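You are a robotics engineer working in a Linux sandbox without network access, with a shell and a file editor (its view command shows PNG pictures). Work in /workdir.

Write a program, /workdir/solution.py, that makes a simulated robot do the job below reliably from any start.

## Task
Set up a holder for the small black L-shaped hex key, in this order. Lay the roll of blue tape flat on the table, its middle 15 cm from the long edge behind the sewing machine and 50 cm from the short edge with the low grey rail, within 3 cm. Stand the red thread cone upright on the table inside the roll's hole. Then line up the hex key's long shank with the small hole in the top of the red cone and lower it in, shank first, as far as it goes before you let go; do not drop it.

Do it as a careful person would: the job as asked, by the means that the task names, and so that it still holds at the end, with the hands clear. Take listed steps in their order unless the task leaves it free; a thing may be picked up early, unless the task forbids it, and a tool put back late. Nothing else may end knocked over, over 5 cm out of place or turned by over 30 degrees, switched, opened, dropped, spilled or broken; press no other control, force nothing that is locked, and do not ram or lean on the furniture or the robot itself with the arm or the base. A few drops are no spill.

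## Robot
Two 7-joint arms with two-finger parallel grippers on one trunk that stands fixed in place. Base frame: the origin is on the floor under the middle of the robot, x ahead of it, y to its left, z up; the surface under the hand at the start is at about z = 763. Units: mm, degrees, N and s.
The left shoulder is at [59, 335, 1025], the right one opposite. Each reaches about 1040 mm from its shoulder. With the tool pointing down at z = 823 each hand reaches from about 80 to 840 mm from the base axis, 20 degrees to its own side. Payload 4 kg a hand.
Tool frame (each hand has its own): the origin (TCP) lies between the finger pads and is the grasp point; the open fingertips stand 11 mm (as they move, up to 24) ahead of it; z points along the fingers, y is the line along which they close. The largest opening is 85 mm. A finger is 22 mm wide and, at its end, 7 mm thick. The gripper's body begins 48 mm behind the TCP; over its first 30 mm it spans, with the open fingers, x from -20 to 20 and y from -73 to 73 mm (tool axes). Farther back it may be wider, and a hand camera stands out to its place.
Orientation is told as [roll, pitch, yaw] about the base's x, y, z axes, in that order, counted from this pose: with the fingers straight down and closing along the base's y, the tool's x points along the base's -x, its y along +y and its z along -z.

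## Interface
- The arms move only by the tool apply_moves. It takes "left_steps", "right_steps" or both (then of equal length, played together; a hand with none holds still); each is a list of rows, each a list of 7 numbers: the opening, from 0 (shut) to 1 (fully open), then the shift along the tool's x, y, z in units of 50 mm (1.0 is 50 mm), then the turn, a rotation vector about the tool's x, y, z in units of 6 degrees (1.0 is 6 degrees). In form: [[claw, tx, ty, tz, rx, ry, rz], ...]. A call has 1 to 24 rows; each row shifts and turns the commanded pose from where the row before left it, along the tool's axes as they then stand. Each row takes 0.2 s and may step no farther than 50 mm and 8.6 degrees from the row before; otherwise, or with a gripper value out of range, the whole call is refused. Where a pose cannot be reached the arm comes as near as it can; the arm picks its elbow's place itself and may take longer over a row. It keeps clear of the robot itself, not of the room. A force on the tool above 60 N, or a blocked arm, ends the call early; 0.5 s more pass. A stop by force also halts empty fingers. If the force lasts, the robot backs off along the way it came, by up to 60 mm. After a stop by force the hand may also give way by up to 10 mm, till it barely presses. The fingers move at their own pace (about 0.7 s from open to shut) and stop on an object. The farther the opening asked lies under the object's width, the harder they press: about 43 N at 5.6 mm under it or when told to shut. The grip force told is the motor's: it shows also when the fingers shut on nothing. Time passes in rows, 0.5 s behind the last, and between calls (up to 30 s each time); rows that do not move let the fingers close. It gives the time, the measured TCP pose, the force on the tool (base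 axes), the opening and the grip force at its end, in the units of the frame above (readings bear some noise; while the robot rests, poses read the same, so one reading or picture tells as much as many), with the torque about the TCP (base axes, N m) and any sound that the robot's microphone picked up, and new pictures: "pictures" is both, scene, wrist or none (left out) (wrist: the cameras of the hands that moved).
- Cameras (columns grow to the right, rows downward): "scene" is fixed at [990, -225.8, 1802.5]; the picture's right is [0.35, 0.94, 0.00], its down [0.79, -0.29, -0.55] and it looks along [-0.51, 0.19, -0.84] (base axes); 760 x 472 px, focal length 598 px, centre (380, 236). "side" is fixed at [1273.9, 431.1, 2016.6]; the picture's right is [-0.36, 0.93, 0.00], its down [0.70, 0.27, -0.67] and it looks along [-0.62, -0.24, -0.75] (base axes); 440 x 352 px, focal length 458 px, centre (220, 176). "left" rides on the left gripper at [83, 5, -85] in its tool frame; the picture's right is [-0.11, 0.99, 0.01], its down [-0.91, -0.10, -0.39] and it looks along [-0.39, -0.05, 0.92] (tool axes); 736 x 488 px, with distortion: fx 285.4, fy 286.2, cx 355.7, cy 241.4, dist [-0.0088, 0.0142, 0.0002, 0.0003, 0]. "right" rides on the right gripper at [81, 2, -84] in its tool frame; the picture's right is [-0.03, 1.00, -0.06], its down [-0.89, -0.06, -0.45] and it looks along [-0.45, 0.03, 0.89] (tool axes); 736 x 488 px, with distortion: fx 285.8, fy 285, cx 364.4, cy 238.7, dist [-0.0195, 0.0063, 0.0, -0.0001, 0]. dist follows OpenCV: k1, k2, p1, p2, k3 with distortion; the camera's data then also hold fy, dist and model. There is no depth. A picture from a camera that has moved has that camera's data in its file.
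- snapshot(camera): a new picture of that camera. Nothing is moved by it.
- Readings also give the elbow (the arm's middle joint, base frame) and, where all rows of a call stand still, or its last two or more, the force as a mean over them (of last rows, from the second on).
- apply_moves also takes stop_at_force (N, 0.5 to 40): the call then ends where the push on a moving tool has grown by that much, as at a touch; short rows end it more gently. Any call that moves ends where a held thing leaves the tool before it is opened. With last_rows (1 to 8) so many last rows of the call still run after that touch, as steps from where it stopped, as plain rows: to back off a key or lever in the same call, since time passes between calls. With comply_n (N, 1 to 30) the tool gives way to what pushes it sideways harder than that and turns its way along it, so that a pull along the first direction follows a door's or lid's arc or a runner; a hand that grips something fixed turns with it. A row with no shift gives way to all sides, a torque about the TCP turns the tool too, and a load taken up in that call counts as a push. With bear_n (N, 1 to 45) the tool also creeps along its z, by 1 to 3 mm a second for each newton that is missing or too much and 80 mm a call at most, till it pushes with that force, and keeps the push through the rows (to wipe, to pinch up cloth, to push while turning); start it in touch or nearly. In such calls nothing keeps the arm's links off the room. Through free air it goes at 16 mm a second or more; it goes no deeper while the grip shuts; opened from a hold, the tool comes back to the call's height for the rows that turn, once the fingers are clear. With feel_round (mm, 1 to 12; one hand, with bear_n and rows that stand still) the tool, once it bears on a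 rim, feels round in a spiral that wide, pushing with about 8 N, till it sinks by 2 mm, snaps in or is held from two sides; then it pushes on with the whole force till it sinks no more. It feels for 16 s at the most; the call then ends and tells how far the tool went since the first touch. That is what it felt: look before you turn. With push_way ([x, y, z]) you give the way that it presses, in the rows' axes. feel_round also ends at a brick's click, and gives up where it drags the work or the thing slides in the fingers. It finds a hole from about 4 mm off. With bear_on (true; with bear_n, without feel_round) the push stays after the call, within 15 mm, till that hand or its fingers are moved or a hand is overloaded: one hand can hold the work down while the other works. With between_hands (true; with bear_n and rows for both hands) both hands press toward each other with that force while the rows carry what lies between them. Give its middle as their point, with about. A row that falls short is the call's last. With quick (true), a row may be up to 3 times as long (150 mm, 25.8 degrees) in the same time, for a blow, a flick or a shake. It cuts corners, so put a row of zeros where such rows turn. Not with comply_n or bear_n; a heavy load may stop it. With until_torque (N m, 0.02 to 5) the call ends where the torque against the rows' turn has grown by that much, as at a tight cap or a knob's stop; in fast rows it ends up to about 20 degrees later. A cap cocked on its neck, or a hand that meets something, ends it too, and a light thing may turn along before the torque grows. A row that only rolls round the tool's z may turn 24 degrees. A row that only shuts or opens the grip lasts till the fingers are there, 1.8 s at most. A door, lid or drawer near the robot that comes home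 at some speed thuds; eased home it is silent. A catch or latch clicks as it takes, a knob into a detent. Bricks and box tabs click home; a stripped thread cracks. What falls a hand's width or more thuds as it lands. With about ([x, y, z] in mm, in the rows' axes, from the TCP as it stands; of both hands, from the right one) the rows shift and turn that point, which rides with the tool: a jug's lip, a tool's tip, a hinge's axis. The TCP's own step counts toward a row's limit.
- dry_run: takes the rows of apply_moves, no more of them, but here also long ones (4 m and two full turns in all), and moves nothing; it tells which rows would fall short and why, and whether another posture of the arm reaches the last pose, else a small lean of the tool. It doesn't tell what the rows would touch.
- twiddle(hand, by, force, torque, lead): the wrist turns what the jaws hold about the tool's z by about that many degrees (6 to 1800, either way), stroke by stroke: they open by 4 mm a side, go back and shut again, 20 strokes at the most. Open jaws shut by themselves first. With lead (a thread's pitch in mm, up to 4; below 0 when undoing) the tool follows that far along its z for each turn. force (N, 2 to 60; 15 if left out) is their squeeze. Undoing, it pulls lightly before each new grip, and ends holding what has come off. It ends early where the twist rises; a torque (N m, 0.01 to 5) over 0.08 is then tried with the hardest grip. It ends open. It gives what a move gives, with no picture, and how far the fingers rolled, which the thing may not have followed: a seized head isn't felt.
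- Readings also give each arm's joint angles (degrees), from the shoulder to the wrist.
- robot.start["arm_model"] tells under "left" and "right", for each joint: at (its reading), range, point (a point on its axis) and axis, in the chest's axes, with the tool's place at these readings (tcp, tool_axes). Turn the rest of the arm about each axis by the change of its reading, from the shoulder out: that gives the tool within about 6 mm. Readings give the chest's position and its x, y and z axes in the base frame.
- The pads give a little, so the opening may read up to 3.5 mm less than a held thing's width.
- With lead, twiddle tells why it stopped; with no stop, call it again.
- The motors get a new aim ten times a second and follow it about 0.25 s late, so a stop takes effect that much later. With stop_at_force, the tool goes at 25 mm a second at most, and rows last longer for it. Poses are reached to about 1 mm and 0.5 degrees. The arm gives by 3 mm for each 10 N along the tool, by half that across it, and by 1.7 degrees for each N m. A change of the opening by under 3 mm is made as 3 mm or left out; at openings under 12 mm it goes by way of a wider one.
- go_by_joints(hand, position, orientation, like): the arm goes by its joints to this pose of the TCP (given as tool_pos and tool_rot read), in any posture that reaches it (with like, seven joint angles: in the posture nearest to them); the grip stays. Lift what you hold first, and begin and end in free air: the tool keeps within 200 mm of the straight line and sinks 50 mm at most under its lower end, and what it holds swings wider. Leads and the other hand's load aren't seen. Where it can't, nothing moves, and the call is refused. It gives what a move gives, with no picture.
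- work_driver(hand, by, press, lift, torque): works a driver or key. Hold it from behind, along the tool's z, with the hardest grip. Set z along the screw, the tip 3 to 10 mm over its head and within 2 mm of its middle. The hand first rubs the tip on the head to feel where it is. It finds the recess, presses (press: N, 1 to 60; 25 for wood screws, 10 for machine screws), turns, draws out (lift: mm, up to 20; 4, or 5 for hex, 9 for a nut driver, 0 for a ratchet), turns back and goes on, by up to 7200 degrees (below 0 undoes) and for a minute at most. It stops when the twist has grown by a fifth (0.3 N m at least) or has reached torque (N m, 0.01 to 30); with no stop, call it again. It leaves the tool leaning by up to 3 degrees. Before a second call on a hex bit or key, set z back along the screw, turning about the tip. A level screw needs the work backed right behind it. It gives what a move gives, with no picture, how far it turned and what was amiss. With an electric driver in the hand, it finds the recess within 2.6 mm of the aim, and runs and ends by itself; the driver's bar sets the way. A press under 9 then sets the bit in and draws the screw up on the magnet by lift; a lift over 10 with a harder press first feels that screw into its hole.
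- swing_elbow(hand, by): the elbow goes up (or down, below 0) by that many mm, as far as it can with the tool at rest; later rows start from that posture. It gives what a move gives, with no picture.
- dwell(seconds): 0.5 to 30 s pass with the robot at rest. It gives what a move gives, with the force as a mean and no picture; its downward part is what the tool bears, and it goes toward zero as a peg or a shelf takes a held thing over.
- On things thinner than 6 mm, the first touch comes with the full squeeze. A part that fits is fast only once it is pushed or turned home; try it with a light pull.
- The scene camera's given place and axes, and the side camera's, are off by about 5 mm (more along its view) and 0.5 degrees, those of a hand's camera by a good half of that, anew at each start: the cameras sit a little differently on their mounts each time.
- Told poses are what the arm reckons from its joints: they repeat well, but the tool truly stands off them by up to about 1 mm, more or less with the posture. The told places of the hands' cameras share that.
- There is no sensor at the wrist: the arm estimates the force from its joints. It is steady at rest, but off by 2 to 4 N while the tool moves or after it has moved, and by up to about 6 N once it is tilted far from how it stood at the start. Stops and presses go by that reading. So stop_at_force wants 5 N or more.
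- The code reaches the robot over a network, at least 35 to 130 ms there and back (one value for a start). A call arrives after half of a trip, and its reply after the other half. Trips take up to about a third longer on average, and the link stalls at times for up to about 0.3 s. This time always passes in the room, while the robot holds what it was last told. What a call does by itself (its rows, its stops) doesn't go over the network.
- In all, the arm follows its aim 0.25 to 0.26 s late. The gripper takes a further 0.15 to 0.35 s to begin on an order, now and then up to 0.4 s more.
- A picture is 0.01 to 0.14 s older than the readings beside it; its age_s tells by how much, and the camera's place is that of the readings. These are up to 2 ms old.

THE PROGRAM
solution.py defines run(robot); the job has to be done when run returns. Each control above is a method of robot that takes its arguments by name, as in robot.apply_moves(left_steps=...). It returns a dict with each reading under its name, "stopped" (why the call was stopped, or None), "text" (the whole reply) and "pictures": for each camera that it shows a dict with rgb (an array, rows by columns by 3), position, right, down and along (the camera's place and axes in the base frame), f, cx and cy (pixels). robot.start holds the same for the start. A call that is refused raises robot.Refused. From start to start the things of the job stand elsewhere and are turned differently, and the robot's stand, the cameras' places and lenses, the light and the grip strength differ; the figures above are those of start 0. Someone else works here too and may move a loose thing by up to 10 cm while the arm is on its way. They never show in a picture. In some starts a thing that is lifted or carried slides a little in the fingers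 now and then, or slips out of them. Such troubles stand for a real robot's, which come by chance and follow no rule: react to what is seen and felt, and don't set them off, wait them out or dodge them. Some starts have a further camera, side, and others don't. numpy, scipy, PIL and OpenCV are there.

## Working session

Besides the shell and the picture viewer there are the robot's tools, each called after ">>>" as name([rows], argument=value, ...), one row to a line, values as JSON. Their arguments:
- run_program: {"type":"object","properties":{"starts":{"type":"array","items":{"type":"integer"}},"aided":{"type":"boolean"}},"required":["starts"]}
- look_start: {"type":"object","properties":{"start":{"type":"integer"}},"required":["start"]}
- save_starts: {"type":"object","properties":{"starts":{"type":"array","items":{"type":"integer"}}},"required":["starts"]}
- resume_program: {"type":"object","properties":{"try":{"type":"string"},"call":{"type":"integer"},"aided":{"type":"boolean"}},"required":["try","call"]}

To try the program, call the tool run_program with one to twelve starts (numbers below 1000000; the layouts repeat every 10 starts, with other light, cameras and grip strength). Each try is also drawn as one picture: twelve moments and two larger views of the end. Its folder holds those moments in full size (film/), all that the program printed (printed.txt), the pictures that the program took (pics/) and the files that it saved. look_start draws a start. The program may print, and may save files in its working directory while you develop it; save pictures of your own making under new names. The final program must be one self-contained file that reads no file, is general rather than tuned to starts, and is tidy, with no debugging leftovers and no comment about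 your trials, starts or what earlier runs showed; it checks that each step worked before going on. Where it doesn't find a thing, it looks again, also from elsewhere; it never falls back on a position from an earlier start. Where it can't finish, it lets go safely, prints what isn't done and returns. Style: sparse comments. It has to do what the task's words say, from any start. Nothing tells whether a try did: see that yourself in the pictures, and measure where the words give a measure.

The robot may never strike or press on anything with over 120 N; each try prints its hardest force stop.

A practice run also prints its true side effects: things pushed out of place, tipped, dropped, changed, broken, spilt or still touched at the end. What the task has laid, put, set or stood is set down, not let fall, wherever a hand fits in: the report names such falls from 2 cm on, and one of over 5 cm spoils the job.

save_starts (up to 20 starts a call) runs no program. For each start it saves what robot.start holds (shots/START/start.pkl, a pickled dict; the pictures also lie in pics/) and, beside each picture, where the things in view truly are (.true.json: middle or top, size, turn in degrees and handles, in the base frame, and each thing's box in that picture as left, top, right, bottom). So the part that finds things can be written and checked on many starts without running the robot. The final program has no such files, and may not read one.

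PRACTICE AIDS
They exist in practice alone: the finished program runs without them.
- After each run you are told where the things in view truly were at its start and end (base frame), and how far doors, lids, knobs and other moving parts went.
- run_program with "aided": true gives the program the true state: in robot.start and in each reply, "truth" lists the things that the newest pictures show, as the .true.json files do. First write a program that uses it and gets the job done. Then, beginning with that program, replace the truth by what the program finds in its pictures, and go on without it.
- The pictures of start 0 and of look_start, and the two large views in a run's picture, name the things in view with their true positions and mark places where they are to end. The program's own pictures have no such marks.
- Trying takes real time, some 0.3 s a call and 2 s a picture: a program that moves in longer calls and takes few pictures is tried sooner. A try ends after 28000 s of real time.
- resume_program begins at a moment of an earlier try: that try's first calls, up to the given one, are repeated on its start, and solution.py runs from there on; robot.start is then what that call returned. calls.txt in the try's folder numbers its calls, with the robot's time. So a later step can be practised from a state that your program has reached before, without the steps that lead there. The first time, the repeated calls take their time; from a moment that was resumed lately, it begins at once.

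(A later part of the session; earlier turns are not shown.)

```bash
cd /workdir; grep -n "#114" -A32 runs/021_start4/dev.txt | cut -c1-210
```

```text
158:   #114 apply right t 206.5 [193.6 -90.6 790.7] F [0.6, -0.2, -0.2] w 3.1 27.5 q [ 55.  27.  -7. 137.  10.  16. -73.]  
159- hold hex key at [ 208.3 -137.9  782.2] size [ 93.9 -34.5] tilt 84.2  ERR [ 1.3 -0.9  4.2] true tilt 0 size 95.0 shares ['0.94'] moved [ 4.2  2.5 -8.6] [ 5.9 -3.9  2.1]
160-   #116 apply right t 211.2 [ 344.5 -251.7  783.2] F [-7.2, 5.2, 13.7] w 3.1 27.9 q [ 20.  29.  -2. 137.  29.  14. -40.]  
161-   #117 go_by left t 213.9 [ 387.4   61.2 1032.7] F [1.3, 1.6, -0.1] w 85.0 0.0 q [  5.  12.  -0. 119. -61.  61.  72.] dq 0 
162- cone_in red cone at [361.4 -81.8 816.2] size [118.] tilt 0.0  ERR [ 1.4  0.2 -0.8] true tilt 0 size 68.0
163-   #119 apply right t 219.5 [ 330.5 -122.5  989.3] F [1.4, -0.2, -1.3] w 3.1 27.9 q [-63.  73. -70. 132. -32.  32.  43.]  
164-   #120 apply right t 220.5 [326.4 -92.4 994.2] F [1.4, -0.6, -0.6] w 3.1 27.7 q [-59.  76. -74. 134. -36.  25.  44.]  
165-== lower_key
166- hold hex key at [342.9 -84.3 947.8] size [ 93.9 -34.5] tilt 3.6  ERR [-0.1 -0.3 -1.2] true tilt 84 size 95.0 shares ['0.83', '0.64'] moved [-2.5 -1.2  5. ] [-3.4  2.8 -1.2]
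167-!! SETBACK the cone is no longer where it was
168-   #123 apply right t 221.6 [326.7 -92.9 995.3] F [0.9, 0.7, -1.5] w 3.1 27.1 q [-59.  75. -74. 134. -36.  25.  44.]  
169-== recover
170-   #124 go_by left t 224.3 [ 340.4  232.9 1111.8] F [-0.6, -0.4, -1.5] w 85.0 0.0 q [ -1. -16.   2. 113. -23.  69.  40.] dq 3 
171- locate 2 roll at [362.7 -81.6 768.7] size [51.8] tilt 0.0  ERR [ 2.7  0.4 -1.3] true tilt 0 size 105.0
172- locate 2 red cone at [362.6 -76.7 816.3] size [118.] tilt 0.0  ERR [ 2.6  5.3 -0.7] true tilt 0 size 68.0
173-!! SETBACK there is no way to move the hex key
174-   #127 apply right t 230.2 [327.2 -93.  923.5] F [1.5, -0.3, -0.8] w 3.1 27.4 q [-57.  85. -64. 133. -29.  23.  50.]  
175-   #128 apply right t 234.2 [327.6 -92.4 878.8] F [1.7, -0.5, 1.4] w 3.1 27.7 q [-56.  90. -59. 130. -25.  22.  53.]  stopped in row 17 (right hand): the force on the tool changed by as much as was asked; t
176-   #129 apply right t 235.4 [327.1 -92.2 878.6] F [0.3, -0.1, 1.2] w 3.1 27.0 q [-56.  91. -59. 130. -25.  23.  54.]  stopped in row 3 (right hand): the force on the tool changed by as much as was asked; th
177- feel short 121.4
178-   #130 apply right t 236.9 [327.1 -92.3 878.7] F [0.5, -1.0, 1.1] w 19.9 0.0 q [-56.  91. -59. 130. -25.  22.  53.]  
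179-   #131 apply right t 238.3 [ 330.7 -137.3  882.8] F [0.7, 0.6, 0.1] w 19.9 0.0 q [-62.  86. -56. 128. -23.  33.  52.]  
180-== survey
181-   #132 apply right t 239.7 [ 330.6 -137.1  987.2] F [2.4, 1.5, -1.9] w 19.9 0.1 q [-65.  72. -68. 131. -31.  37.  43.]  
182-   #133 go_by right t 244.4 [ 321.6 -366.9 1112.1] F [0.2, -0.3, -1.4] w 19.9 0.0 q [-42. -19.  -1. 116. -28.  75.  52.] dq 2 
183-   #134 apply right t 247.0 [ 321.5 -366.9 1111.8] F [0.0, -0.3, -1.4] w 85.0 0.2 q [-42. -19.  -1. 116. -28.  75.  52.]  
184- locate 2 roll at [361.2 -84.1 768.8] size [52.7] tilt 0.0  ERR [ 1.2 -2.1 -1.2] true tilt 0 size 105.0
185- locate 2 red cone at [361.3 -85.7 816.3] size [118.] tilt 0.0  ERR [ 0.3 -3.7 -0.7] true tilt 0 size 68.0
186- locate 2 hex key NONE
187-   #137 go_by right t 251.0 [ 351.4 -195.5 1019.9] F [2.7, 0.1, -0.9] w 85.0 0.1 q [ 18.  -9.  -1. 123.  -8.  48.  12.] dq 1 
188- locate 1 hex key NONE
189-   #139 go_by right t 253.3 [ 484.4 -195.1 1011.8] F [0.8, -1.0, 1.3] w 85.0 0.0 q [ 17.   3.  -5. 120.  14.  27. -17.] dq 5 
190- locate 1 hex key NONE
```

```bash
cd /workdir && wc -l dev/p*.py && cat dev/p1_base.py dev/p2_view.py
```

```text
   97 dev/p1_base.py
  185 dev/p2_view.py
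  462 dev/p3_things.py
  121 dev/p4_kin.py
  208 dev/p5_arms.py
  598 dev/p6_job.py
    4 dev/pk.py
 1675 total
"""Sets up the hex key's holder: tape roll to its place, red cone into the roll, key into the cone.

Units are mm, degrees and N, in the base frame. A pose is a pair (position, axes as columns).
"""
from contextlib import suppress
from dataclasses import dataclass, replace
from functools import cache, cached_property, partial
from itertools import islice, product

import cv2
import numpy as np
from scipy.ndimage import binary_dilation, gaussian_filter1d, map_coordinates
from scipy.spatial import cKDTree
from scipy.spatial.transform import Rotation

STEPS = ("laying the roll in its place", "standing the cone in the roll", "lowering the key into the cone")
GOAL_FROM_RAIL_EDGE = 500.0
GOAL_FROM_BACK_EDGE = 150.0
MOST_ROUNDS = 16

ROUGH_TABLE_Z = 760.0
STRIP = (1220.0, 480.0)  # the part of the table behind the sewing machine
# Kept out of, as (from along, from inward, up to height): the work beside the machine, the machine, its thread stand.
FIXTURES = ((0.0, 480.0, 160.0), (470.0, 480.0, 350.0), (1000.0, 250.0, 900.0))
TRAVEL_HEIGHT = 230.0
LEAST_GAP, AMPLE_GAP = 6.0, 30.0
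SWINGS = (0, 20, -20, 40, -40, 60, -60)  # of the elbow, from straight up

FULL_OPENING = 85.0
TOUCH_FORCE, SWEEP_FORCE = 6.0, 9.0
STEERING = 10.0  # how far the key may be turned in the course of a push
UP = np.array([0.0, 0.0, 1.0])
TOOL_DOWN = np.diag([-1.0, 1.0, -1.0])
NOWHERE = (np.zeros(3), np.eye(3))


class Setback(Exception):
    """A step did not work; the scene has to be looked at again."""


# ---------------------------------------------------------------- geometry

def norm(v):
    return np.linalg.norm(v, axis=-1)


def unit(v):
    v = np.asarray(v, float)
    return v / np.maximum(norm(v), 1e-9)[..., None]


def level(v):
    return np.asarray(v, float) * [1, 1, 0]


def heading(degrees):
    a = np.radians(degrees)
    return np.stack([np.cos(a), np.sin(a), np.zeros_like(a)], -1)


def spin(degrees_vector):
    return Rotation.from_rotvec(degrees_vector, degrees=True).as_matrix()


def angle(a, b):
    return np.degrees(np.arccos(np.clip(unit(a) @ unit(b), -1, 1)))


def turn_between(a, b):
    return np.degrees(np.arctan2(np.cross(a, b)[2], a @ b))


def swing_onto(a, b):
    return spin(unit(np.cross(a, b)) * angle(a, b))


def axes(z, x):
    z = unit(z)
    x = unit(x - z * (x @ z))
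    return np.column_stack([x, np.cross(z, x), z])


def downward(way, lean):
    """Tool axes with the camera on that side, and the fingers leaning that way from straight down."""
    return axes(np.tan(np.radians(lean)) * way - UP, way)


def spokes(axis, count):
    other = heading(0.0) if abs(axis[0]) < 0.8 else heading(90.0)
    return heading(np.arange(count) * 360.0 / count) @ axes(axis, other).T


def tip_reach(opening):
    """How far the fingertips stand ahead of the TCP."""
    return np.interp(opening, [0, 15, 30, 45, 60, 72, 85], [24.2, 24.0, 23.2, 21.4, 18.5, 15.2, 11.0])


# ---------------------------------------------------------------- pictures

class View:
    """A picture with its camera. mount corrects the camera's told place, in its own axes."""

    def __init__(self, picture, mount=(0.0, 0.0, 0.0), weight=1.0):
        self.axes = np.array([picture[k] for k in ("right", "down", "along")], float)
        self.place = np.asarray(picture["position"], float) + np.asarray(mount) @ self.axes
        self.focal = np.array([picture["f"], picture.get("fy", picture["f"])], float)
        self.centre = np.array([picture["cx"], picture["cy"]], float) - 0.5
        self.dist = np.asarray(picture.get("dist", np.zeros(5)), float)
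        self.weight, self.lines = weight, {}
        rgb = cv2.GaussianBlur(np.asarray(picture["rgb"], np.float32), (0, 0), 0.6)
        self.size = np.array(rgb.shape[1::-1])
        some = rgb[::4, ::4].reshape(-1, 3)
        low = some.min(1)
        pale = some[(low >= 0.7 * np.percentile(low, 95)) & (low > 0.55 * some.max(1))]
        self.rgb = rgb / (np.median(pale, 0) if len(pale) else np.float32(180))

    def project(self, points):
        local = (np.asarray(points) - self.place) @ self.axes.T
        depth = np.maximum(local[..., 2], 1.0)
        x, y = local[..., 0] / depth, local[..., 1] / depth
        k1, k2, p1, p2, k3 = self.dist
        r2 = np.minimum(x * x + y * y, 3.2)
        gain = 1 + r2 * (k1 + r2 * (k2 + r2 * k3)) + 2 * np.clip(p1 * y + p2 * x, -0.02, 0.02)
        return np.stack([x * gain + p2 * r2, y * gain + p1 * r2], -1) * self.focal + self.centre

    def on_plane(self, pixel, z):
        ray = np.append((pixel - self.centre) / self.focal, 1.0)
        for _ in range(5):
            ray[:2] += (pixel - self.project(self.place + 100 * ray @ self.axes)) / self.focal
        ray = ray @ self.axes
        return self.place + ray * (z - self.place[2]) / min(ray[2], -1e-3)

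    def covers(self, pixels, margin=2):
        return np.all((pixels >= margin) & (pixels <= self.size - 1 - margin), -1)

    def pixels_per_mm(self, point):
        return self.focal[0] / max((point - self.place) @ self.axes[2], 20.0)

    def seen_at(self, image, points):
        return sample(image, self.project(points), "constant")

    @cached_property
    def bright(self):
        return self.rgb.max(2)

    @cached_property
    def blueness(self):
        r, g, b = np.moveaxis(self.rgb, 2, 0)
        return np.maximum((b - r - np.maximum(g - b, 0)) / (b + r + 0.15), 0)

    @cached_property
    def redness(self):
        r, g, b = np.moveaxis(self.rgb, 2, 0)
        return np.maximum((r - np.maximum(g, b) - np.maximum(g - b, 0)) / (r + g + 0.12), 0.06)

    @cached_property
    def bare(self):
        """1 where the picture looks like the pale table top."""
        low = self.rgb.min(2)
        return ((low > 0.4) & (low > 0.72 * self.bright)).astype(np.float32)

    def dark_lines(self, width):
        """Contrast of dark lines up to that many pixels wide."""
        width = round(width)
        if width not in self.lines:
            beside = closed(self.bright, width)
            self.lines[width] = cv2.GaussianBlur((beside - self.bright) / (beside + 0.1), (0, 0), max(0.3 * width, 0.4))
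        return self.lines[width]


def closed(image, width):
    size = 2 * int(width * 0.6 + 3) + 1
    return cv2.morphologyEx(image, cv2.MORPH_CLOSE, cv2.getStructuringElement(cv2.MORPH_ELLIPSE, (size, size)))


def sample(image, pixels, mode="nearest"):
    return map_coordinates(image, [pixels[..., 1], pixels[..., 0]], order=1, mode=mode)


def peaks(scores):
    """Sub-sample index of the highest value in each row."""
    rows = np.arange(len(scores))
    at = np.clip(scores.argmax(1), 1, scores.shape[1] - 2)
    a, b, c = scores[rows, at - 1], scores[rows, at], scores[rows, at + 1]
    return at + np.clip(0.5 * (c - a) / np.maximum(2 * b - a - c, 1e-9), -1, 1)


def find_edges(view, image, pixels, normals, reach, least):
    """Offsets along the normals to where the image falls off, and which of them count."""
    steps = np.arange(-reach - 2, reach + 2.25, 0.5)
    values = sample(image, pixels[:, None] + normals[:, None] * steps[:, None])
    drop = values[:, :-8] - values[:, 8:]
    rough = steps[4:-4][(drop * (1 - 0.3 * (steps[4:-4] / reach) ** 2)).argmax(1)]
    near = rough[:, None] + np.arange(-4, 4.25, 0.5)
    across = pixels[:, None] + normals[:, None] * near[..., None]
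    colours = np.stack([sample(view.rgb[..., k], across) for k in range(3)], -1)
    change = colours[:, 11] - colours[:, 5]
    slope = (gaussian_filter1d(colours, 1.0, axis=1, order=1) * change[:, None]).sum(-1)
    offsets = rough - 2 + 0.5 * peaks(slope[:, 4:13])
    return offsets, (drop.max(1) > least) & view.covers(pixels, reach)


def find_ridges(view, image, pixels, normals, reach, least):
    steps = np.arange(-reach, reach + 0.25, 0.5)
    values = sample(image, pixels[:, None] + normals[:, None] * steps[:, None])
    offsets = -reach + 0.5 * peaks(values)
    return offsets, (values.max(1) > least) & (abs(offsets) < reach - 0.5) & view.covers(pixels, reach)


@dataclass
class Outline:
    """Model points (by index) to be matched in one view, along normals in its picture."""
    index: np.ndarray
    normals: np.ndarray
    image: np.ndarray
    least: float
    find: object = find_edges
    weight: float = 1.0


def picture_normals(view, points, along, outward):
    pixels = view.project(points)
    normals = unit(view.project(points + along) - pixels)[:, ::-1] * [1, -1]
    side = ((view.project(points + outward) - pixels) * normals).sum(1)
    return normals * np.where(side < 0, -1, 1)[:, None]


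def fit(points_of, outlines_of, views, spread, reaches):
    """Fits a model's parameters (0 at first, with that spread) to its outlines in the views.

    Returns them and, for each view, the share of the outline that lies where the model has it.
    """
    spread = np.asarray(spread, float)
    x = np.zeros(len(spread))
    for reach_mm in reaches:
        points = points_of(x)
        nudged = np.array([points_of(x + 0.01 * step) for step in np.diag(spread)])
        slopes, gaps, weights, owners = [], [], [], []
        for k, view in enumerate(views):
            pixels = view.project(points)
            motion = (view.project(nudged) - pixels) * 100
            reach = float(np.clip(np.ceil(reach_mm * view.pixels_per_mm(points.mean(0))), 3, 40))
            for o in outlines_of(x, view):
                gap, found = o.find(view, o.image, pixels[o.index], o.normals, reach, o.least)
                slopes.append((motion[:, o.index] * o.normals).sum(-1).T)
                gaps.append(gap)
                weights.append(found * o.weight * view.weight)
                owners.append(np.full((len(gap), 2), (k, reach)))
        slopes, gaps, weights, owners = map(np.concatenate, (slopes, gaps, weights, owners))
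        left = gaps
        for share in (0.6, 0.4, 0.25, 0.15, 0.15):
            w = weights / (1 + (left / np.maximum(share * owners[:, 1], 0.8)) ** 2) ** 2
            step = np.linalg.solve(slopes.T * w @ slopes + np.eye(len(x)), slopes.T @ (w * gaps) - x / spread)
            left = gaps - slopes @ step
        x = x + step * spread
    matched = (weights > 0) & (abs(left) < 2.0)
    return x, [matched[owners[:, 0] == k].mean() for k in range(len(views))]


def calibrate(view, tool):
    """The correction to a hand camera's told place, from where its picture shows the open pads."""
    edges = [((9.7, 44.0, 10.8), (9.7, 49.0, 10.8), (1, 0, 0), 10),
             ((6.5, 41.9, 10.8), (-6.0, 41.9, 10.8), (0, -1, 0), 10),
             ((-11.1, 42.6, 5.0), (-11.1, 42.6, -20.0), (0, -1, 0), 14),
             ((9.7, 50.0, 9.5), (9.7, 50.0, 3.0), (0, 1, 0), 5)]
    points, along, outward = (np.concatenate(part) for part in zip(*[
        (np.linspace(a, b, n), np.tile(unit(np.subtract(b, a)), (n, 1)), np.tile(out, (n, 1)))
        for a, b, out, n in edges]))
    points, along, outward = (np.concatenate([p, p * [1, -1, 1]]) @ tool[1].T for p in (points, along, outward))
    points = points + tool[0]
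    dark = -np.log(view.bright + 0.1)
    normals = picture_normals(view, points, along, outward)
    shifts = np.array(list(product(np.arange(-9, 9.1, 0.75), np.arange(-9, 9.1, 0.75), np.arange(-18, 18.1, 1.5))))
    pixels = view.project(points - (shifts @ view.axes)[:, None])
    drop = sample(dark, pixels - 2 * normals) - sample(dark, pixels + 2 * normals)
    rough = shifts[np.clip(drop, -0.1, 0.6).mean(1).argmax()]
    fine, shares = fit(lambda x: points - (rough + x) @ view.axes,
                       lambda x, _: [Outline(np.arange(len(points)), normals, dark, 0.15)],
                       [view], [3, 3, 3], (1, 1))
    return rough + fine, shares[0]
```

```bash
cd /workdir && cat dev/p3_things.py
```

```text
# ---------------------------------------------------------------- the things

def silhouette(view, points, count=60):
    """Indices of the points that lie on their convex outline in the view, and its normals there."""
    pixels = view.project(points)
    hull = cv2.convexHull(pixels.astype(np.float32))[:, 0].astype(float)
    sides = np.roll(hull, -1, 0) - hull
    ends = np.cumsum(norm(sides))
    at = (np.arange(count) + 0.5) * ends[-1] / count
    k = np.searchsorted(ends, at)
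    along = unit(sides[k])
    normals = along[:, ::-1] * [1, -1]
    apart = pixels - (hull[k] + sides[k] - along * (ends[k] - at)[:, None])[:, None]
    merit = (apart * normals[:, None]).sum(-1) - 0.05 * abs((apart * along[:, None]).sum(-1))
    return merit.argmax(1), normals


def circles(radii, heights, count):
    ring = heading(np.arange(count) * 360.0 / count)
    return np.concatenate([ring * r + UP * z for r, z in zip(radii, heights)])


@dataclass(eq=False)
class Thing:
    origin: np.ndarray
    axes: np.ndarray
    size: np.ndarray

    PLAY = (2.0, 8.0, 2.0)  # how far it may turn in the fingers, about the tool's axes

    @cached_property
    def points(self):
        return self.origin + self.shape() @ self.axes.T

    @property
    def axis(self):
        return self.axes[:, 2]

    def carried(self, start, end):
        """The thing after the hand that holds it has gone from one pose to another."""
        turn = end[1] @ start[1].T
        return replace(self, origin=end[0] + turn @ (self.origin - start[0]), axes=turn @ self.axes)

    def pose_like(self, other, pose):
        """The pose that is to this thing what the given pose is to the other."""
        turn = self.axes @ other.axes.T
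        return self.origin + turn @ (pose[0] - other.origin), turn @ pose[1]

    @property
    def foot(self):
        return self.origin

    def set_at(self, spot, turn=0.0):
        """The thing righted, turned about the vertical and with its foot at the spot."""
        return self.carried((self.foot, np.eye(3)), (spot, spin(UP * turn) @ swing_onto(self.axis, UP)))

    def in_hand(self, views, pose):
        """Fitted to the views from several turns in the fingers of the hand that holds it."""
        best = None
        for share in (0.0, 1.5, -1.5, 3.0, -3.0):
            turn = spin(share * max(self.PLAY) * pose[1][:, np.argmax(self.PLAY)])
            found = self.carried(pose, (pose[0], turn @ pose[1])).refined(
                views, (5, 1.5, 5), self.PLAY, reaches=(12, 8, 5, 3, 2), about=backed(pose, -15))
            if best is None or sum(found[1]) > sum(best[1]) + 0.03:
                best = found
            if min(best[1]) > 0.6:
                break
        return best

    def refined(self, views, shift, tilt=0.01, size=0.01, reaches=(6, 3, 2), about=None):
        """Fitted to the views, with the given freedom along and around the axes of the pose about."""
        pivot, frame = about or (self.origin, np.eye(3))

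        def varied(x):
            turn = spin(frame @ x[3:6])
            return replace(self, origin=pivot + frame @ x[:3] + turn @ (self.origin - pivot),
                           axes=turn @ self.axes, size=self.size + x[6:])

        spread = np.concatenate([np.ones(3) * shift, np.ones(3) * tilt, np.ones(len(self.size)) * size])
        x, shares = fit(lambda x: varied(x).points, lambda x, view: varied(x).outlines(view), views, spread, reaches)
        return varied(x), shares

    def inner_edge(self, view, image, least, count):
        """The outline of a hole in the top: the last points of the shape."""
        index = np.arange(len(self.points))[-count:]
        rim = self.points[index]
        inward = unit(rim.mean(0) - rim)
        return Outline(index, picture_normals(view, rim, np.cross(self.axis, inward), inward), image, least)


class Roll(Thing):
    """The origin is the middle of its underside, the size its outer radius."""
    NAME, WIDTH, OPENING, LIFT = "roll", 18.0, 45.0, 18.0
    CORE, HOLE, HEIGHT = 0.728, 0.675, 0.445  # as shares of the radius

    @property
    def radius(self):
        return self.size[0]

    @property
    def top(self):
        return self.origin + self.axis * self.HEIGHT * self.radius

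    def shape(self):
        side = circles([1, 1, 1], np.linspace(0, self.HEIGHT, 3), 90)
        return np.concatenate([side, circles([self.CORE], [self.HEIGHT], 60)]) * self.radius

    def outlines(self, view):
        return [Outline(*silhouette(view, self.points[:-60]), view.blueness, 0.1, weight=0.5),
                self.inner_edge(view, view.blueness, 0.1, 60)]

    def surrounds(self, thing):
        return norm(level(thing.origin - self.origin)) < 0.3 * self.radius

    def hides(self, view, points):
        rays, depths = view.place - points, self.top[2] - points[:, 2]
        passed = points + rays * np.linspace(0, depths / rays[:, 2], 6)[..., None]
        radii = norm(level(passed - self.origin)) / self.radius
        return (depths > 0) & ((radii > self.HOLE - 0.03) & (radii < 1.03)).any(0)

    def grasps(self):
        """Costs and poses for taking it by its wall."""
        found = []
        for way, side, lean in product(spokes(UP, 18), (1, -1), (0, 15, 25, -15)):
            frame = downward(way, lean)
            tips = self.origin + side * (1 + self.HOLE) / 2 * self.radius * frame[:, 1]
            found.append((abs(lean), backed((tips + UP * (9 + 0.18 * abs(lean)), frame), tip_reach(self.OPENING))))
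        return found


@dataclass(eq=False)
class Cone(Thing):
    """The origin is the middle of its foot, the size its height."""
    roll: Roll = None

    NAME, WIDTH, OPENING, LIFT = "red cone", 46.0, 72.0, 38.0
    HEIGHT = 118.0

    @property
    def top(self):
        return self.origin + self.axis * self.size[0]

    @property
    def upright(self):
        return angle(self.axis, UP) < 14

    def shape(self):
        heights = np.concatenate([[8.0], np.linspace(11, 106, 14), [108.0]])
        thread = circles(np.interp(heights, [8, 11, 106, 108], [31.5, 33.0, 21.5, 20.0]), heights, 60)
        return np.concatenate([thread, circles([9.0], [self.HEIGHT], 24)]) * self.size[0] / self.HEIGHT

    def outlines(self, view):
        index, normals = silhouette(view, self.points[:-24])
        shown = ~self.roll.hides(view, self.points[index]) if self.roll else slice(None)
        found = [Outline(index[shown], normals[shown], view.redness, 0.08)]
        if angle(view.place - self.top, self.axis) < 60 and view.pixels_per_mm(self.top) > 0.9:
            found.append(self.inner_edge(view, np.log(view.rgb.min(2) + 0.15), 0.15, 24))
        return found

    def grasps(self):
        if angle(self.axis, UP) < 45:
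            tilt = swing_onto(UP, self.axis)
            return [(abs(lean), (self.top - 13 * self.axis, tilt @ downward(way, lean)))
                    for way, lean in product(spokes(UP, 18), (0, 15, 30, 45, -15))]
        footward, place = unit(level(-self.axis)), self.origin + 80 * self.axis + 7 * UP
        return [(45 - lean, (place, downward(side * footward, side * lean)))
                for side, lean in product((1, -1), (45, 30, 15, 0))]


class Key(Thing):
    """The origin is its corner, the size how far the shank reaches along x and the short arm along y (either way)."""
    NAME, WIDTH, OPENING, LIFT = "hex key", 3.0, 20.0, 28.0
    LENGTHS = (93.5, 34.5)
    PLAY = (10.0, 2.0, 1.0)
    REACH = 57.0  # from the middle of the shank to the end of the short arm
    SPAN = 55.0  # the opening with which it is pushed and turned on the table
    FOOTING = 17.5  # how much of the short arm stays on the table when the rest juts over the edge
    BITE = 10.0  # how far the fingertips then reach past it

    @property
    def shank(self):
        return self.axes[:, 0]

    @property
    def arm(self):
        return self.axes[:, 1] * np.sign(self.size[1])

    @property
    def tip(self):
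        return self.origin + self.shank * self.size[0]

    @property
    def foot(self):
        return self.origin + self.shank * 45 - UP * self.WIDTH / 2

    def hung_at(self, corner, way):
        """The key with its shank straight down and its short arm pointing that way."""
        return replace(self, origin=corner, axes=axes(np.cross(way, UP) * np.sign(self.size[1]), -UP))

    def strokes(self, spot, turn, gap=10.0):
        """Poses with the fingertips on the table, that far from touching the shank.

        They stand behind it to push it to the spot or, without a spot, to either side of it to turn it.
        """
        if spot is None:
            tips, way = self.foot, spin(UP * np.sign(turn) * (65 - 2.5 * gap)) @ self.shank
        else:
            way = self.arm * np.sign(self.arm @ (spot - self.foot))
            tips = self.foot - (12.5 + gap) * way
        return [(0, backed((tips, downward(side * way, 0)), tip_reach(self.SPAN))) for side in (1, -1)]

    def after(self, spot, turn):
        return self.set_at(self.foot if spot is None else level(spot) + UP * self.foot[2], turn)

    def arm_grasps(self, clear):
        """By the end of the short arm, with the fingers that far clear of the corner."""
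        tips = self.origin + (clear + 11) * self.arm - UP * self.BITE
        return [(cost, backed((tips, downward(side * self.arm, 0)), tip_reach(self.OPENING)))
                for cost, side in ((0, -1), (40, 1))]

    def shape(self):
        shank, arm = np.diag([*self.size, 0])[:2]
        return np.concatenate([np.outer(np.linspace(0.08, 0.94, 24), shank),
                               np.outer(np.linspace(0.2, 0.88, 10), arm), [shank, arm]])

    def outlines(self, view):
        lines = view.dark_lines(self.WIDTH * view.pixels_per_mm(self.points.mean(0)))
        ways = np.array([self.shank] * 24 + [self.arm] * 10 + [self.shank, self.arm])
        along = unit(view.project(self.points + ways) - view.project(self.points))
        return [Outline(np.arange(34), along[:34, ::-1] * [1, -1], lines, 0.1, find_ridges),
                Outline(np.arange(34, 36), along[34:], lines, 0.08, weight=2.0)]


@dataclass(eq=False)
class Table:
    """corner: where the back edge meets the rail's edge; along runs down the back edge, inward away from it."""
    corner: np.ndarray
    inward: np.ndarray
    edge: float = 0.0  # how far inward of that line the back edge was last seen from close by

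    @property
    def along(self):
        return np.cross(UP, self.inward)

    @property
    def z(self):
        return self.corner[2]

    def point(self, along, inward, height=0.0):
        return self.corner + np.stack(np.broadcast_arrays(along, inward, height), -1) @ [self.along, self.inward, UP]

    def local(self, points):
        return (points - self.corner) @ np.column_stack([self.along, self.inward, UP])

    def under(self, point):
        return level(point) + UP * self.z

    def on_strip(self, points, margin=0.0):
        place = self.local(points)[..., :2]
        return np.all((place >= margin) & (place <= np.array(STRIP) - margin), -1)


def floor_plan(z, step):
    x, y = np.meshgrid(np.arange(0, 1400, step), np.arange(-1000, 1000, step))
    return np.stack([x, y, np.full(x.shape, z)], -1)


def locate_roll(views, z, z_spread, table=None):
    """Looks for a blue ring with a hole that is not blue."""
    step = 4.0
    grid = floor_plan(z + 24, step)
    radius = np.hypot(*np.mgrid[-24:25, -24:25]) * step
    ring, hole, around = (radius > 42) & (radius < 53), radius < 30, (radius > 82) & (radius < 94)
    pattern = (ring / ring.sum() - hole / hole.sum() - 0.5 * around / around.sum()).astype(np.float32)
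    votes = sum(np.maximum(cv2.filter2D(v.seen_at(np.float32(v.blueness > 0.14), grid), -1, pattern) - 0.2, 0)
                for v in views)
    if table:
        votes = votes * table.on_strip(grid)
    if votes.max() < 0.3:
        return None
    roll = Roll(grid.reshape(-1, 3)[votes.argmax()] - UP * 24, np.eye(3), np.array([56.0]))
    roll, shares = roll.refined(views, (15, 15, z_spread), size=5, reaches=(14, 10, 6, 4))
    return roll if max(shares) > 0.4 else None


def locate_table(views, roll):
    """Finds the back edge, which the roll lies near, and the short edge at its rail end."""
    if not roll:
        return None
    step, inside = 3.0, roll.origin
    grid = floor_plan(inside[2], step)
    places, normals, weights = [], [], []
    for view in views:
        low = view.rgb.min(2)
        light = cv2.GaussianBlur(view.seen_at(np.minimum(low, 1.0), grid), (0, 0), 1.0)
        slope = np.stack([cv2.Sobel(light, cv2.CV_32F, 1, 0), cv2.Sobel(light, cv2.CV_32F, 0, 1)], -1)
        edge = cv2.Canny(*(np.int16(s * 500) for s in np.moveaxis(slope, 2, 0)), 120, 180, L2gradient=True) > 0
        place, normal = grid[edge], np.pad(unit(slope[edge]), ((0, 0), (0, 1)))
        keep = view.covers(view.project(place - 12 * normal))
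        keep &= view.seen_at(low, place - 12 * normal) < 0.72 * view.seen_at(low, place + 12 * normal)
        for depth in (12, 30, 60):
            keep &= view.seen_at(view.bare, place + depth * normal) > 0.5
        place, normal = place[keep], normal[keep]
        from_outside = ((view.place - place) * normal).sum(1) < 0
        sharpness = norm(view.project(place + normal) - view.project(place))
        places.append(place)
        normals.append(normal)
        weights.append(np.where(from_outside, 0.3, 1.0) * sharpness * np.sqrt(view.weight))
    places, normals, weights = map(np.concatenate, (places, normals, weights))

    def best_line(way, usable, farthest):
        depth = (inside - places) @ way
        facing = usable & (normals @ way > 0.95)
        votes = np.histogram(depth[facing], np.arange(0, farthest, 3.0), weights=weights[facing] ** 0.3)[0]
        votes = np.convolve(votes, [0.3, 0.6, 0.9, 1, 0.9, 0.6, 0.3], "same")
        return votes.max(), facing & (abs(depth - 3.0 * votes.argmax() - 1.5) < 12)

    inward = max(heading(np.arange(-100, 100, 0.5)), key=lambda way: best_line(way, True, STRIP[1])[0])
    _, back = best_line(inward, True, STRIP[1])
    if back.sum() * step < 400:
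        return None
    middle = np.average(places[back], 0, weights[back])
    along = np.cross(UP, inward)
    lean = np.polyfit((places[back] - middle) @ along, (places[back] - middle) @ inward, 1, w=weights[back])[0]
    inward = unit(inward - lean * along)
    along, depth = np.cross(UP, inward), (places - middle) @ inward
    _, side = best_line(along, (depth > 10) & (depth < 260), STRIP[0])
    if side.sum() * step < 100:
        return None
    return Table(middle + along * np.average((places[side] - middle) @ along, weights=weights[side] ** 2), inward)


def locate_edge(view, table, near):
    """How far inward of the table's line the back edge shows beside a point; None if it does not show."""
    points = table.point(table.local(near)[0] + np.linspace(-70, 70, 40), 0)
    outline = Outline(np.arange(len(points)), picture_normals(view, points, table.along, -table.inward),
                      np.clip(view.rgb.min(2), 0.15, 0.8), 0.1)
    x, shares = fit(lambda x: points + np.outer(x[0] + x[1] * np.linspace(-1, 1, len(points)), table.inward),
                    lambda x, _: [outline], [view], [5, 1], (10, 5, 3))
    return x[0] if shares[0] > 0.3 and table.local(view.place)[1] > 0 else None


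def red_overlap(cone, views):
    """How well the cone's thread covers what is red around it, summed over the views."""
    total = 0.0
    for view in views:
        pixels = view.project(cone.points[:-24:4])
        if view.covers(pixels).mean() < 0.5:
            continue
        margin = 15 * view.pixels_per_mm(cone.origin)
        low = np.maximum(pixels.min(0) - margin, 0).astype(int)
        high = np.minimum(pixels.max(0) + margin, view.size).astype(int)
        red = view.redness[low[1]:high[1], low[0]:high[0]] > 0.17
        model = cv2.fillConvexPoly(np.zeros(red.shape, np.uint8), cv2.convexHull(np.int32(pixels - low + 0.5)), 1) > 0
        total += ((red & model).sum() / max((red | model).sum(), 1)) ** 2
    return total


def locate_cone(views, table, roll):
    """Tries the cone, standing and lying, at each red patch over the table."""
    guesses = []
    for view in views:
        red = cv2.morphologyEx(np.uint8(view.redness > 0.2), cv2.MORPH_OPEN, np.ones((3, 3), np.uint8))
        _, _, stats, middles = cv2.connectedComponentsWithStats(red)
        for area, pixel in zip(stats[1:, cv2.CC_STAT_AREA], middles[1:]):
            standing, lying = view.on_plane(pixel, table.z + 52), view.on_plane(pixel, table.z + 29)
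            if table.on_strip(standing, -20) and 900 < area / view.pixels_per_mm(standing) ** 2 < 16000:
                guesses.append((standing, UP))
                guesses += [(lying, unit(way - 0.12 * UP)) for way in heading(np.arange(0, 360, 20.0))]
    cones = [Cone(middle - 52 * axis, axes(axis, spokes(axis, 1)[0]), np.array([Cone.HEIGHT]), roll)
             for middle, axis in guesses]
    if not cones:
        return None
    cone = max(cones, key=lambda c: red_overlap(c, views))
    cone, _ = cone.refined(views, (15, 15, 8), 12, reaches=(16, 12, 8, 5, 4))
    if cone.upright and cone.origin[2] < table.z + 15:
        cone = replace(cone, origin=table.under(cone.origin + 52 * cone.axis), axes=np.eye(3))
    cone, shares = cone.refined(views, (5, 5, 0.5), reaches=(5, 3))
    return cone if max(shares) > 0.45 else None


def key_in_view(view, table, area):
    """The best dark stroke of the shank's length in an area of the table, as a key, and its contrast."""
    step = 1.5
    grid = table.point(*np.meshgrid(*(np.arange(low, high, step) for low, high in area.T)), Key.WIDTH / 2)
    seen = view.covers(view.project(grid), 6)
    if not seen.any():
        return None, 0.0
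    width = Key.WIDTH * view.pixels_per_mm(grid[seen][norm(grid[seen] - view.place).argmin()])
    on_table = seen & (view.seen_at(cv2.erode(closed(view.bare, width), np.ones((3, 3), np.uint8)), grid) > 0.5)
    plan = np.minimum(view.seen_at(view.dark_lines(width), grid), 0.45) * on_table
    plan = cv2.GaussianBlur(cv2.dilate(plan, np.ones((3, 3), np.uint8)), (0, 0), 0.7) - cv2.blur(plan, (15, 15))
    middles = np.argwhere(plan > 0.08)[:, ::-1]
    if not len(middles):
        return None, 0.0
    middles = middles[::len(middles) // 2500 + 1]

    def mean_along(image, starts, ways, first, last):
        cells = np.int32(starts[..., None, :] + ways[..., None, :] * np.linspace(first, last, 6)[:, None] / step + 0.5)
        return image[np.clip(cells[..., 1], 0, len(image) - 1), np.clip(cells[..., 0], 0, image.shape[1] - 1)].mean(-1)

    ways = heading(np.arange(0, 180, 2.5))[:, :2]
    parts = np.array([mean_along(plan, middles[:, None], ways, *span)
                      for span in ((-41, -16), (-12, 12), (16, 41), (-74, -54), (54, 74))])
    scores = 0.5 * (parts[:3].mean(0) + parts[:3].min(0)) - np.maximum(parts[3:].max(0), 0)
    best = np.unravel_index(scores.argmax(), scores.shape)
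    middle, way, contrast = middles[best[0]], ways[best[1]], scores[best]
    guessed = np.where(on_table, plan, 0.4 * contrast)
    corner, shank, arm = max(((middle - end * way * half / step, end * way, side * way[::-1] * [1, -1])
                              for end, side, half in product((1, -1), (1, -1), np.arange(39, 56, step))),
                             key=lambda o: mean_along(guessed, o[0], o[2], 8, 30))
    contrast += 0.5 * mean_along(guessed, corner, arm, 8, 30)
    shank, arm = (way @ [table.along, table.inward] for way in (shank, arm))
    size = np.multiply(Key.LENGTHS, [1, np.cross(shank, arm)[2]])
    return Key(table.point(*(area[0] + corner * step), Key.WIDTH / 2), axes(UP, shank), size), contrast


def locate_key(views, table, near=None):
    area = np.array([(20.0, -40.0), STRIP])
    if near is not None:
        area = np.clip(table.local(near)[:2] + [[-220], [220]], *area)
    found = [(*key_in_view(view, table, area), view) for view in views]
    found = sorted((f for f in found if f[1] > 0.1), key=lambda f: -f[1])
    for key, _, view in found:
        if sum(contrast for other, contrast, _ in found if norm(other.foot - key.foot) < 35) > 0.3:
            key, shares = key.refined([view], (5, 5, 0.01), (0.01, 0.01, 4), 2, reaches=(8, 6, 4))
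            if shares[0] > 0.55:
                return key
    return None


def key_on_rim(views, cone):
    """Whether all views show the key's short arm standing out over the top of the cone."""
    ways = spokes(UP, 72)[:, None, None]
    points = (cone.top + UP * Key.WIDTH / 2 + ways * np.linspace(8, 28, 9)[:, None]
              + np.cross(UP, ways) * np.arange(-6, 7, 2.0)[:, None, None])
    contrasts = []
    for view in views:
        lines = cv2.dilate(view.dark_lines(Key.WIDTH * view.pixels_per_mm(cone.top)), np.ones((3, 3), np.uint8))
        contrasts.append(np.percentile(view.seen_at(lines, points), 25, axis=-1))
    return np.min(contrasts, 0).max() > 0.2


def locate_clutter(views, table, things):
    """Points that fill whatever else stands on the table, as far as no view sees past them."""
    grid = table.point(*np.mgrid[20:STRIP[0]:10, 20:STRIP[1]:10, 2:Cone.HEIGHT:10])
    shown, free = np.zeros((2, *grid.shape[:3]), bool)
    for view in views:
        bare = closed(view.bare, 3)
        strange = np.uint8(bare < 0.5)
        fingers = slice(int(view.centre[1]), None)
        strange[fingers] &= view.bright[fingers] > 0.4
        for thing in things:
            outline = cv2.convexHull(np.int32(view.project(thing.points)))
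            cv2.polylines(cv2.fillConvexPoly(strange, outline, 0), [outline], True, 0, 13)
        shown |= view.seen_at(np.float32(strange), grid) > 0.5
        free |= view.seen_at(bare, grid) > 0.5
    ground = cv2.morphologyEx(np.uint8(shown & ~free)[..., 0].copy(), cv2.MORPH_OPEN, np.ones((3, 3), np.uint8))
    filled = binary_dilation(ground > 0)[..., None] & binary_dilation(np.logical_and.accumulate(~free, 2))
    return grid[filled]
```

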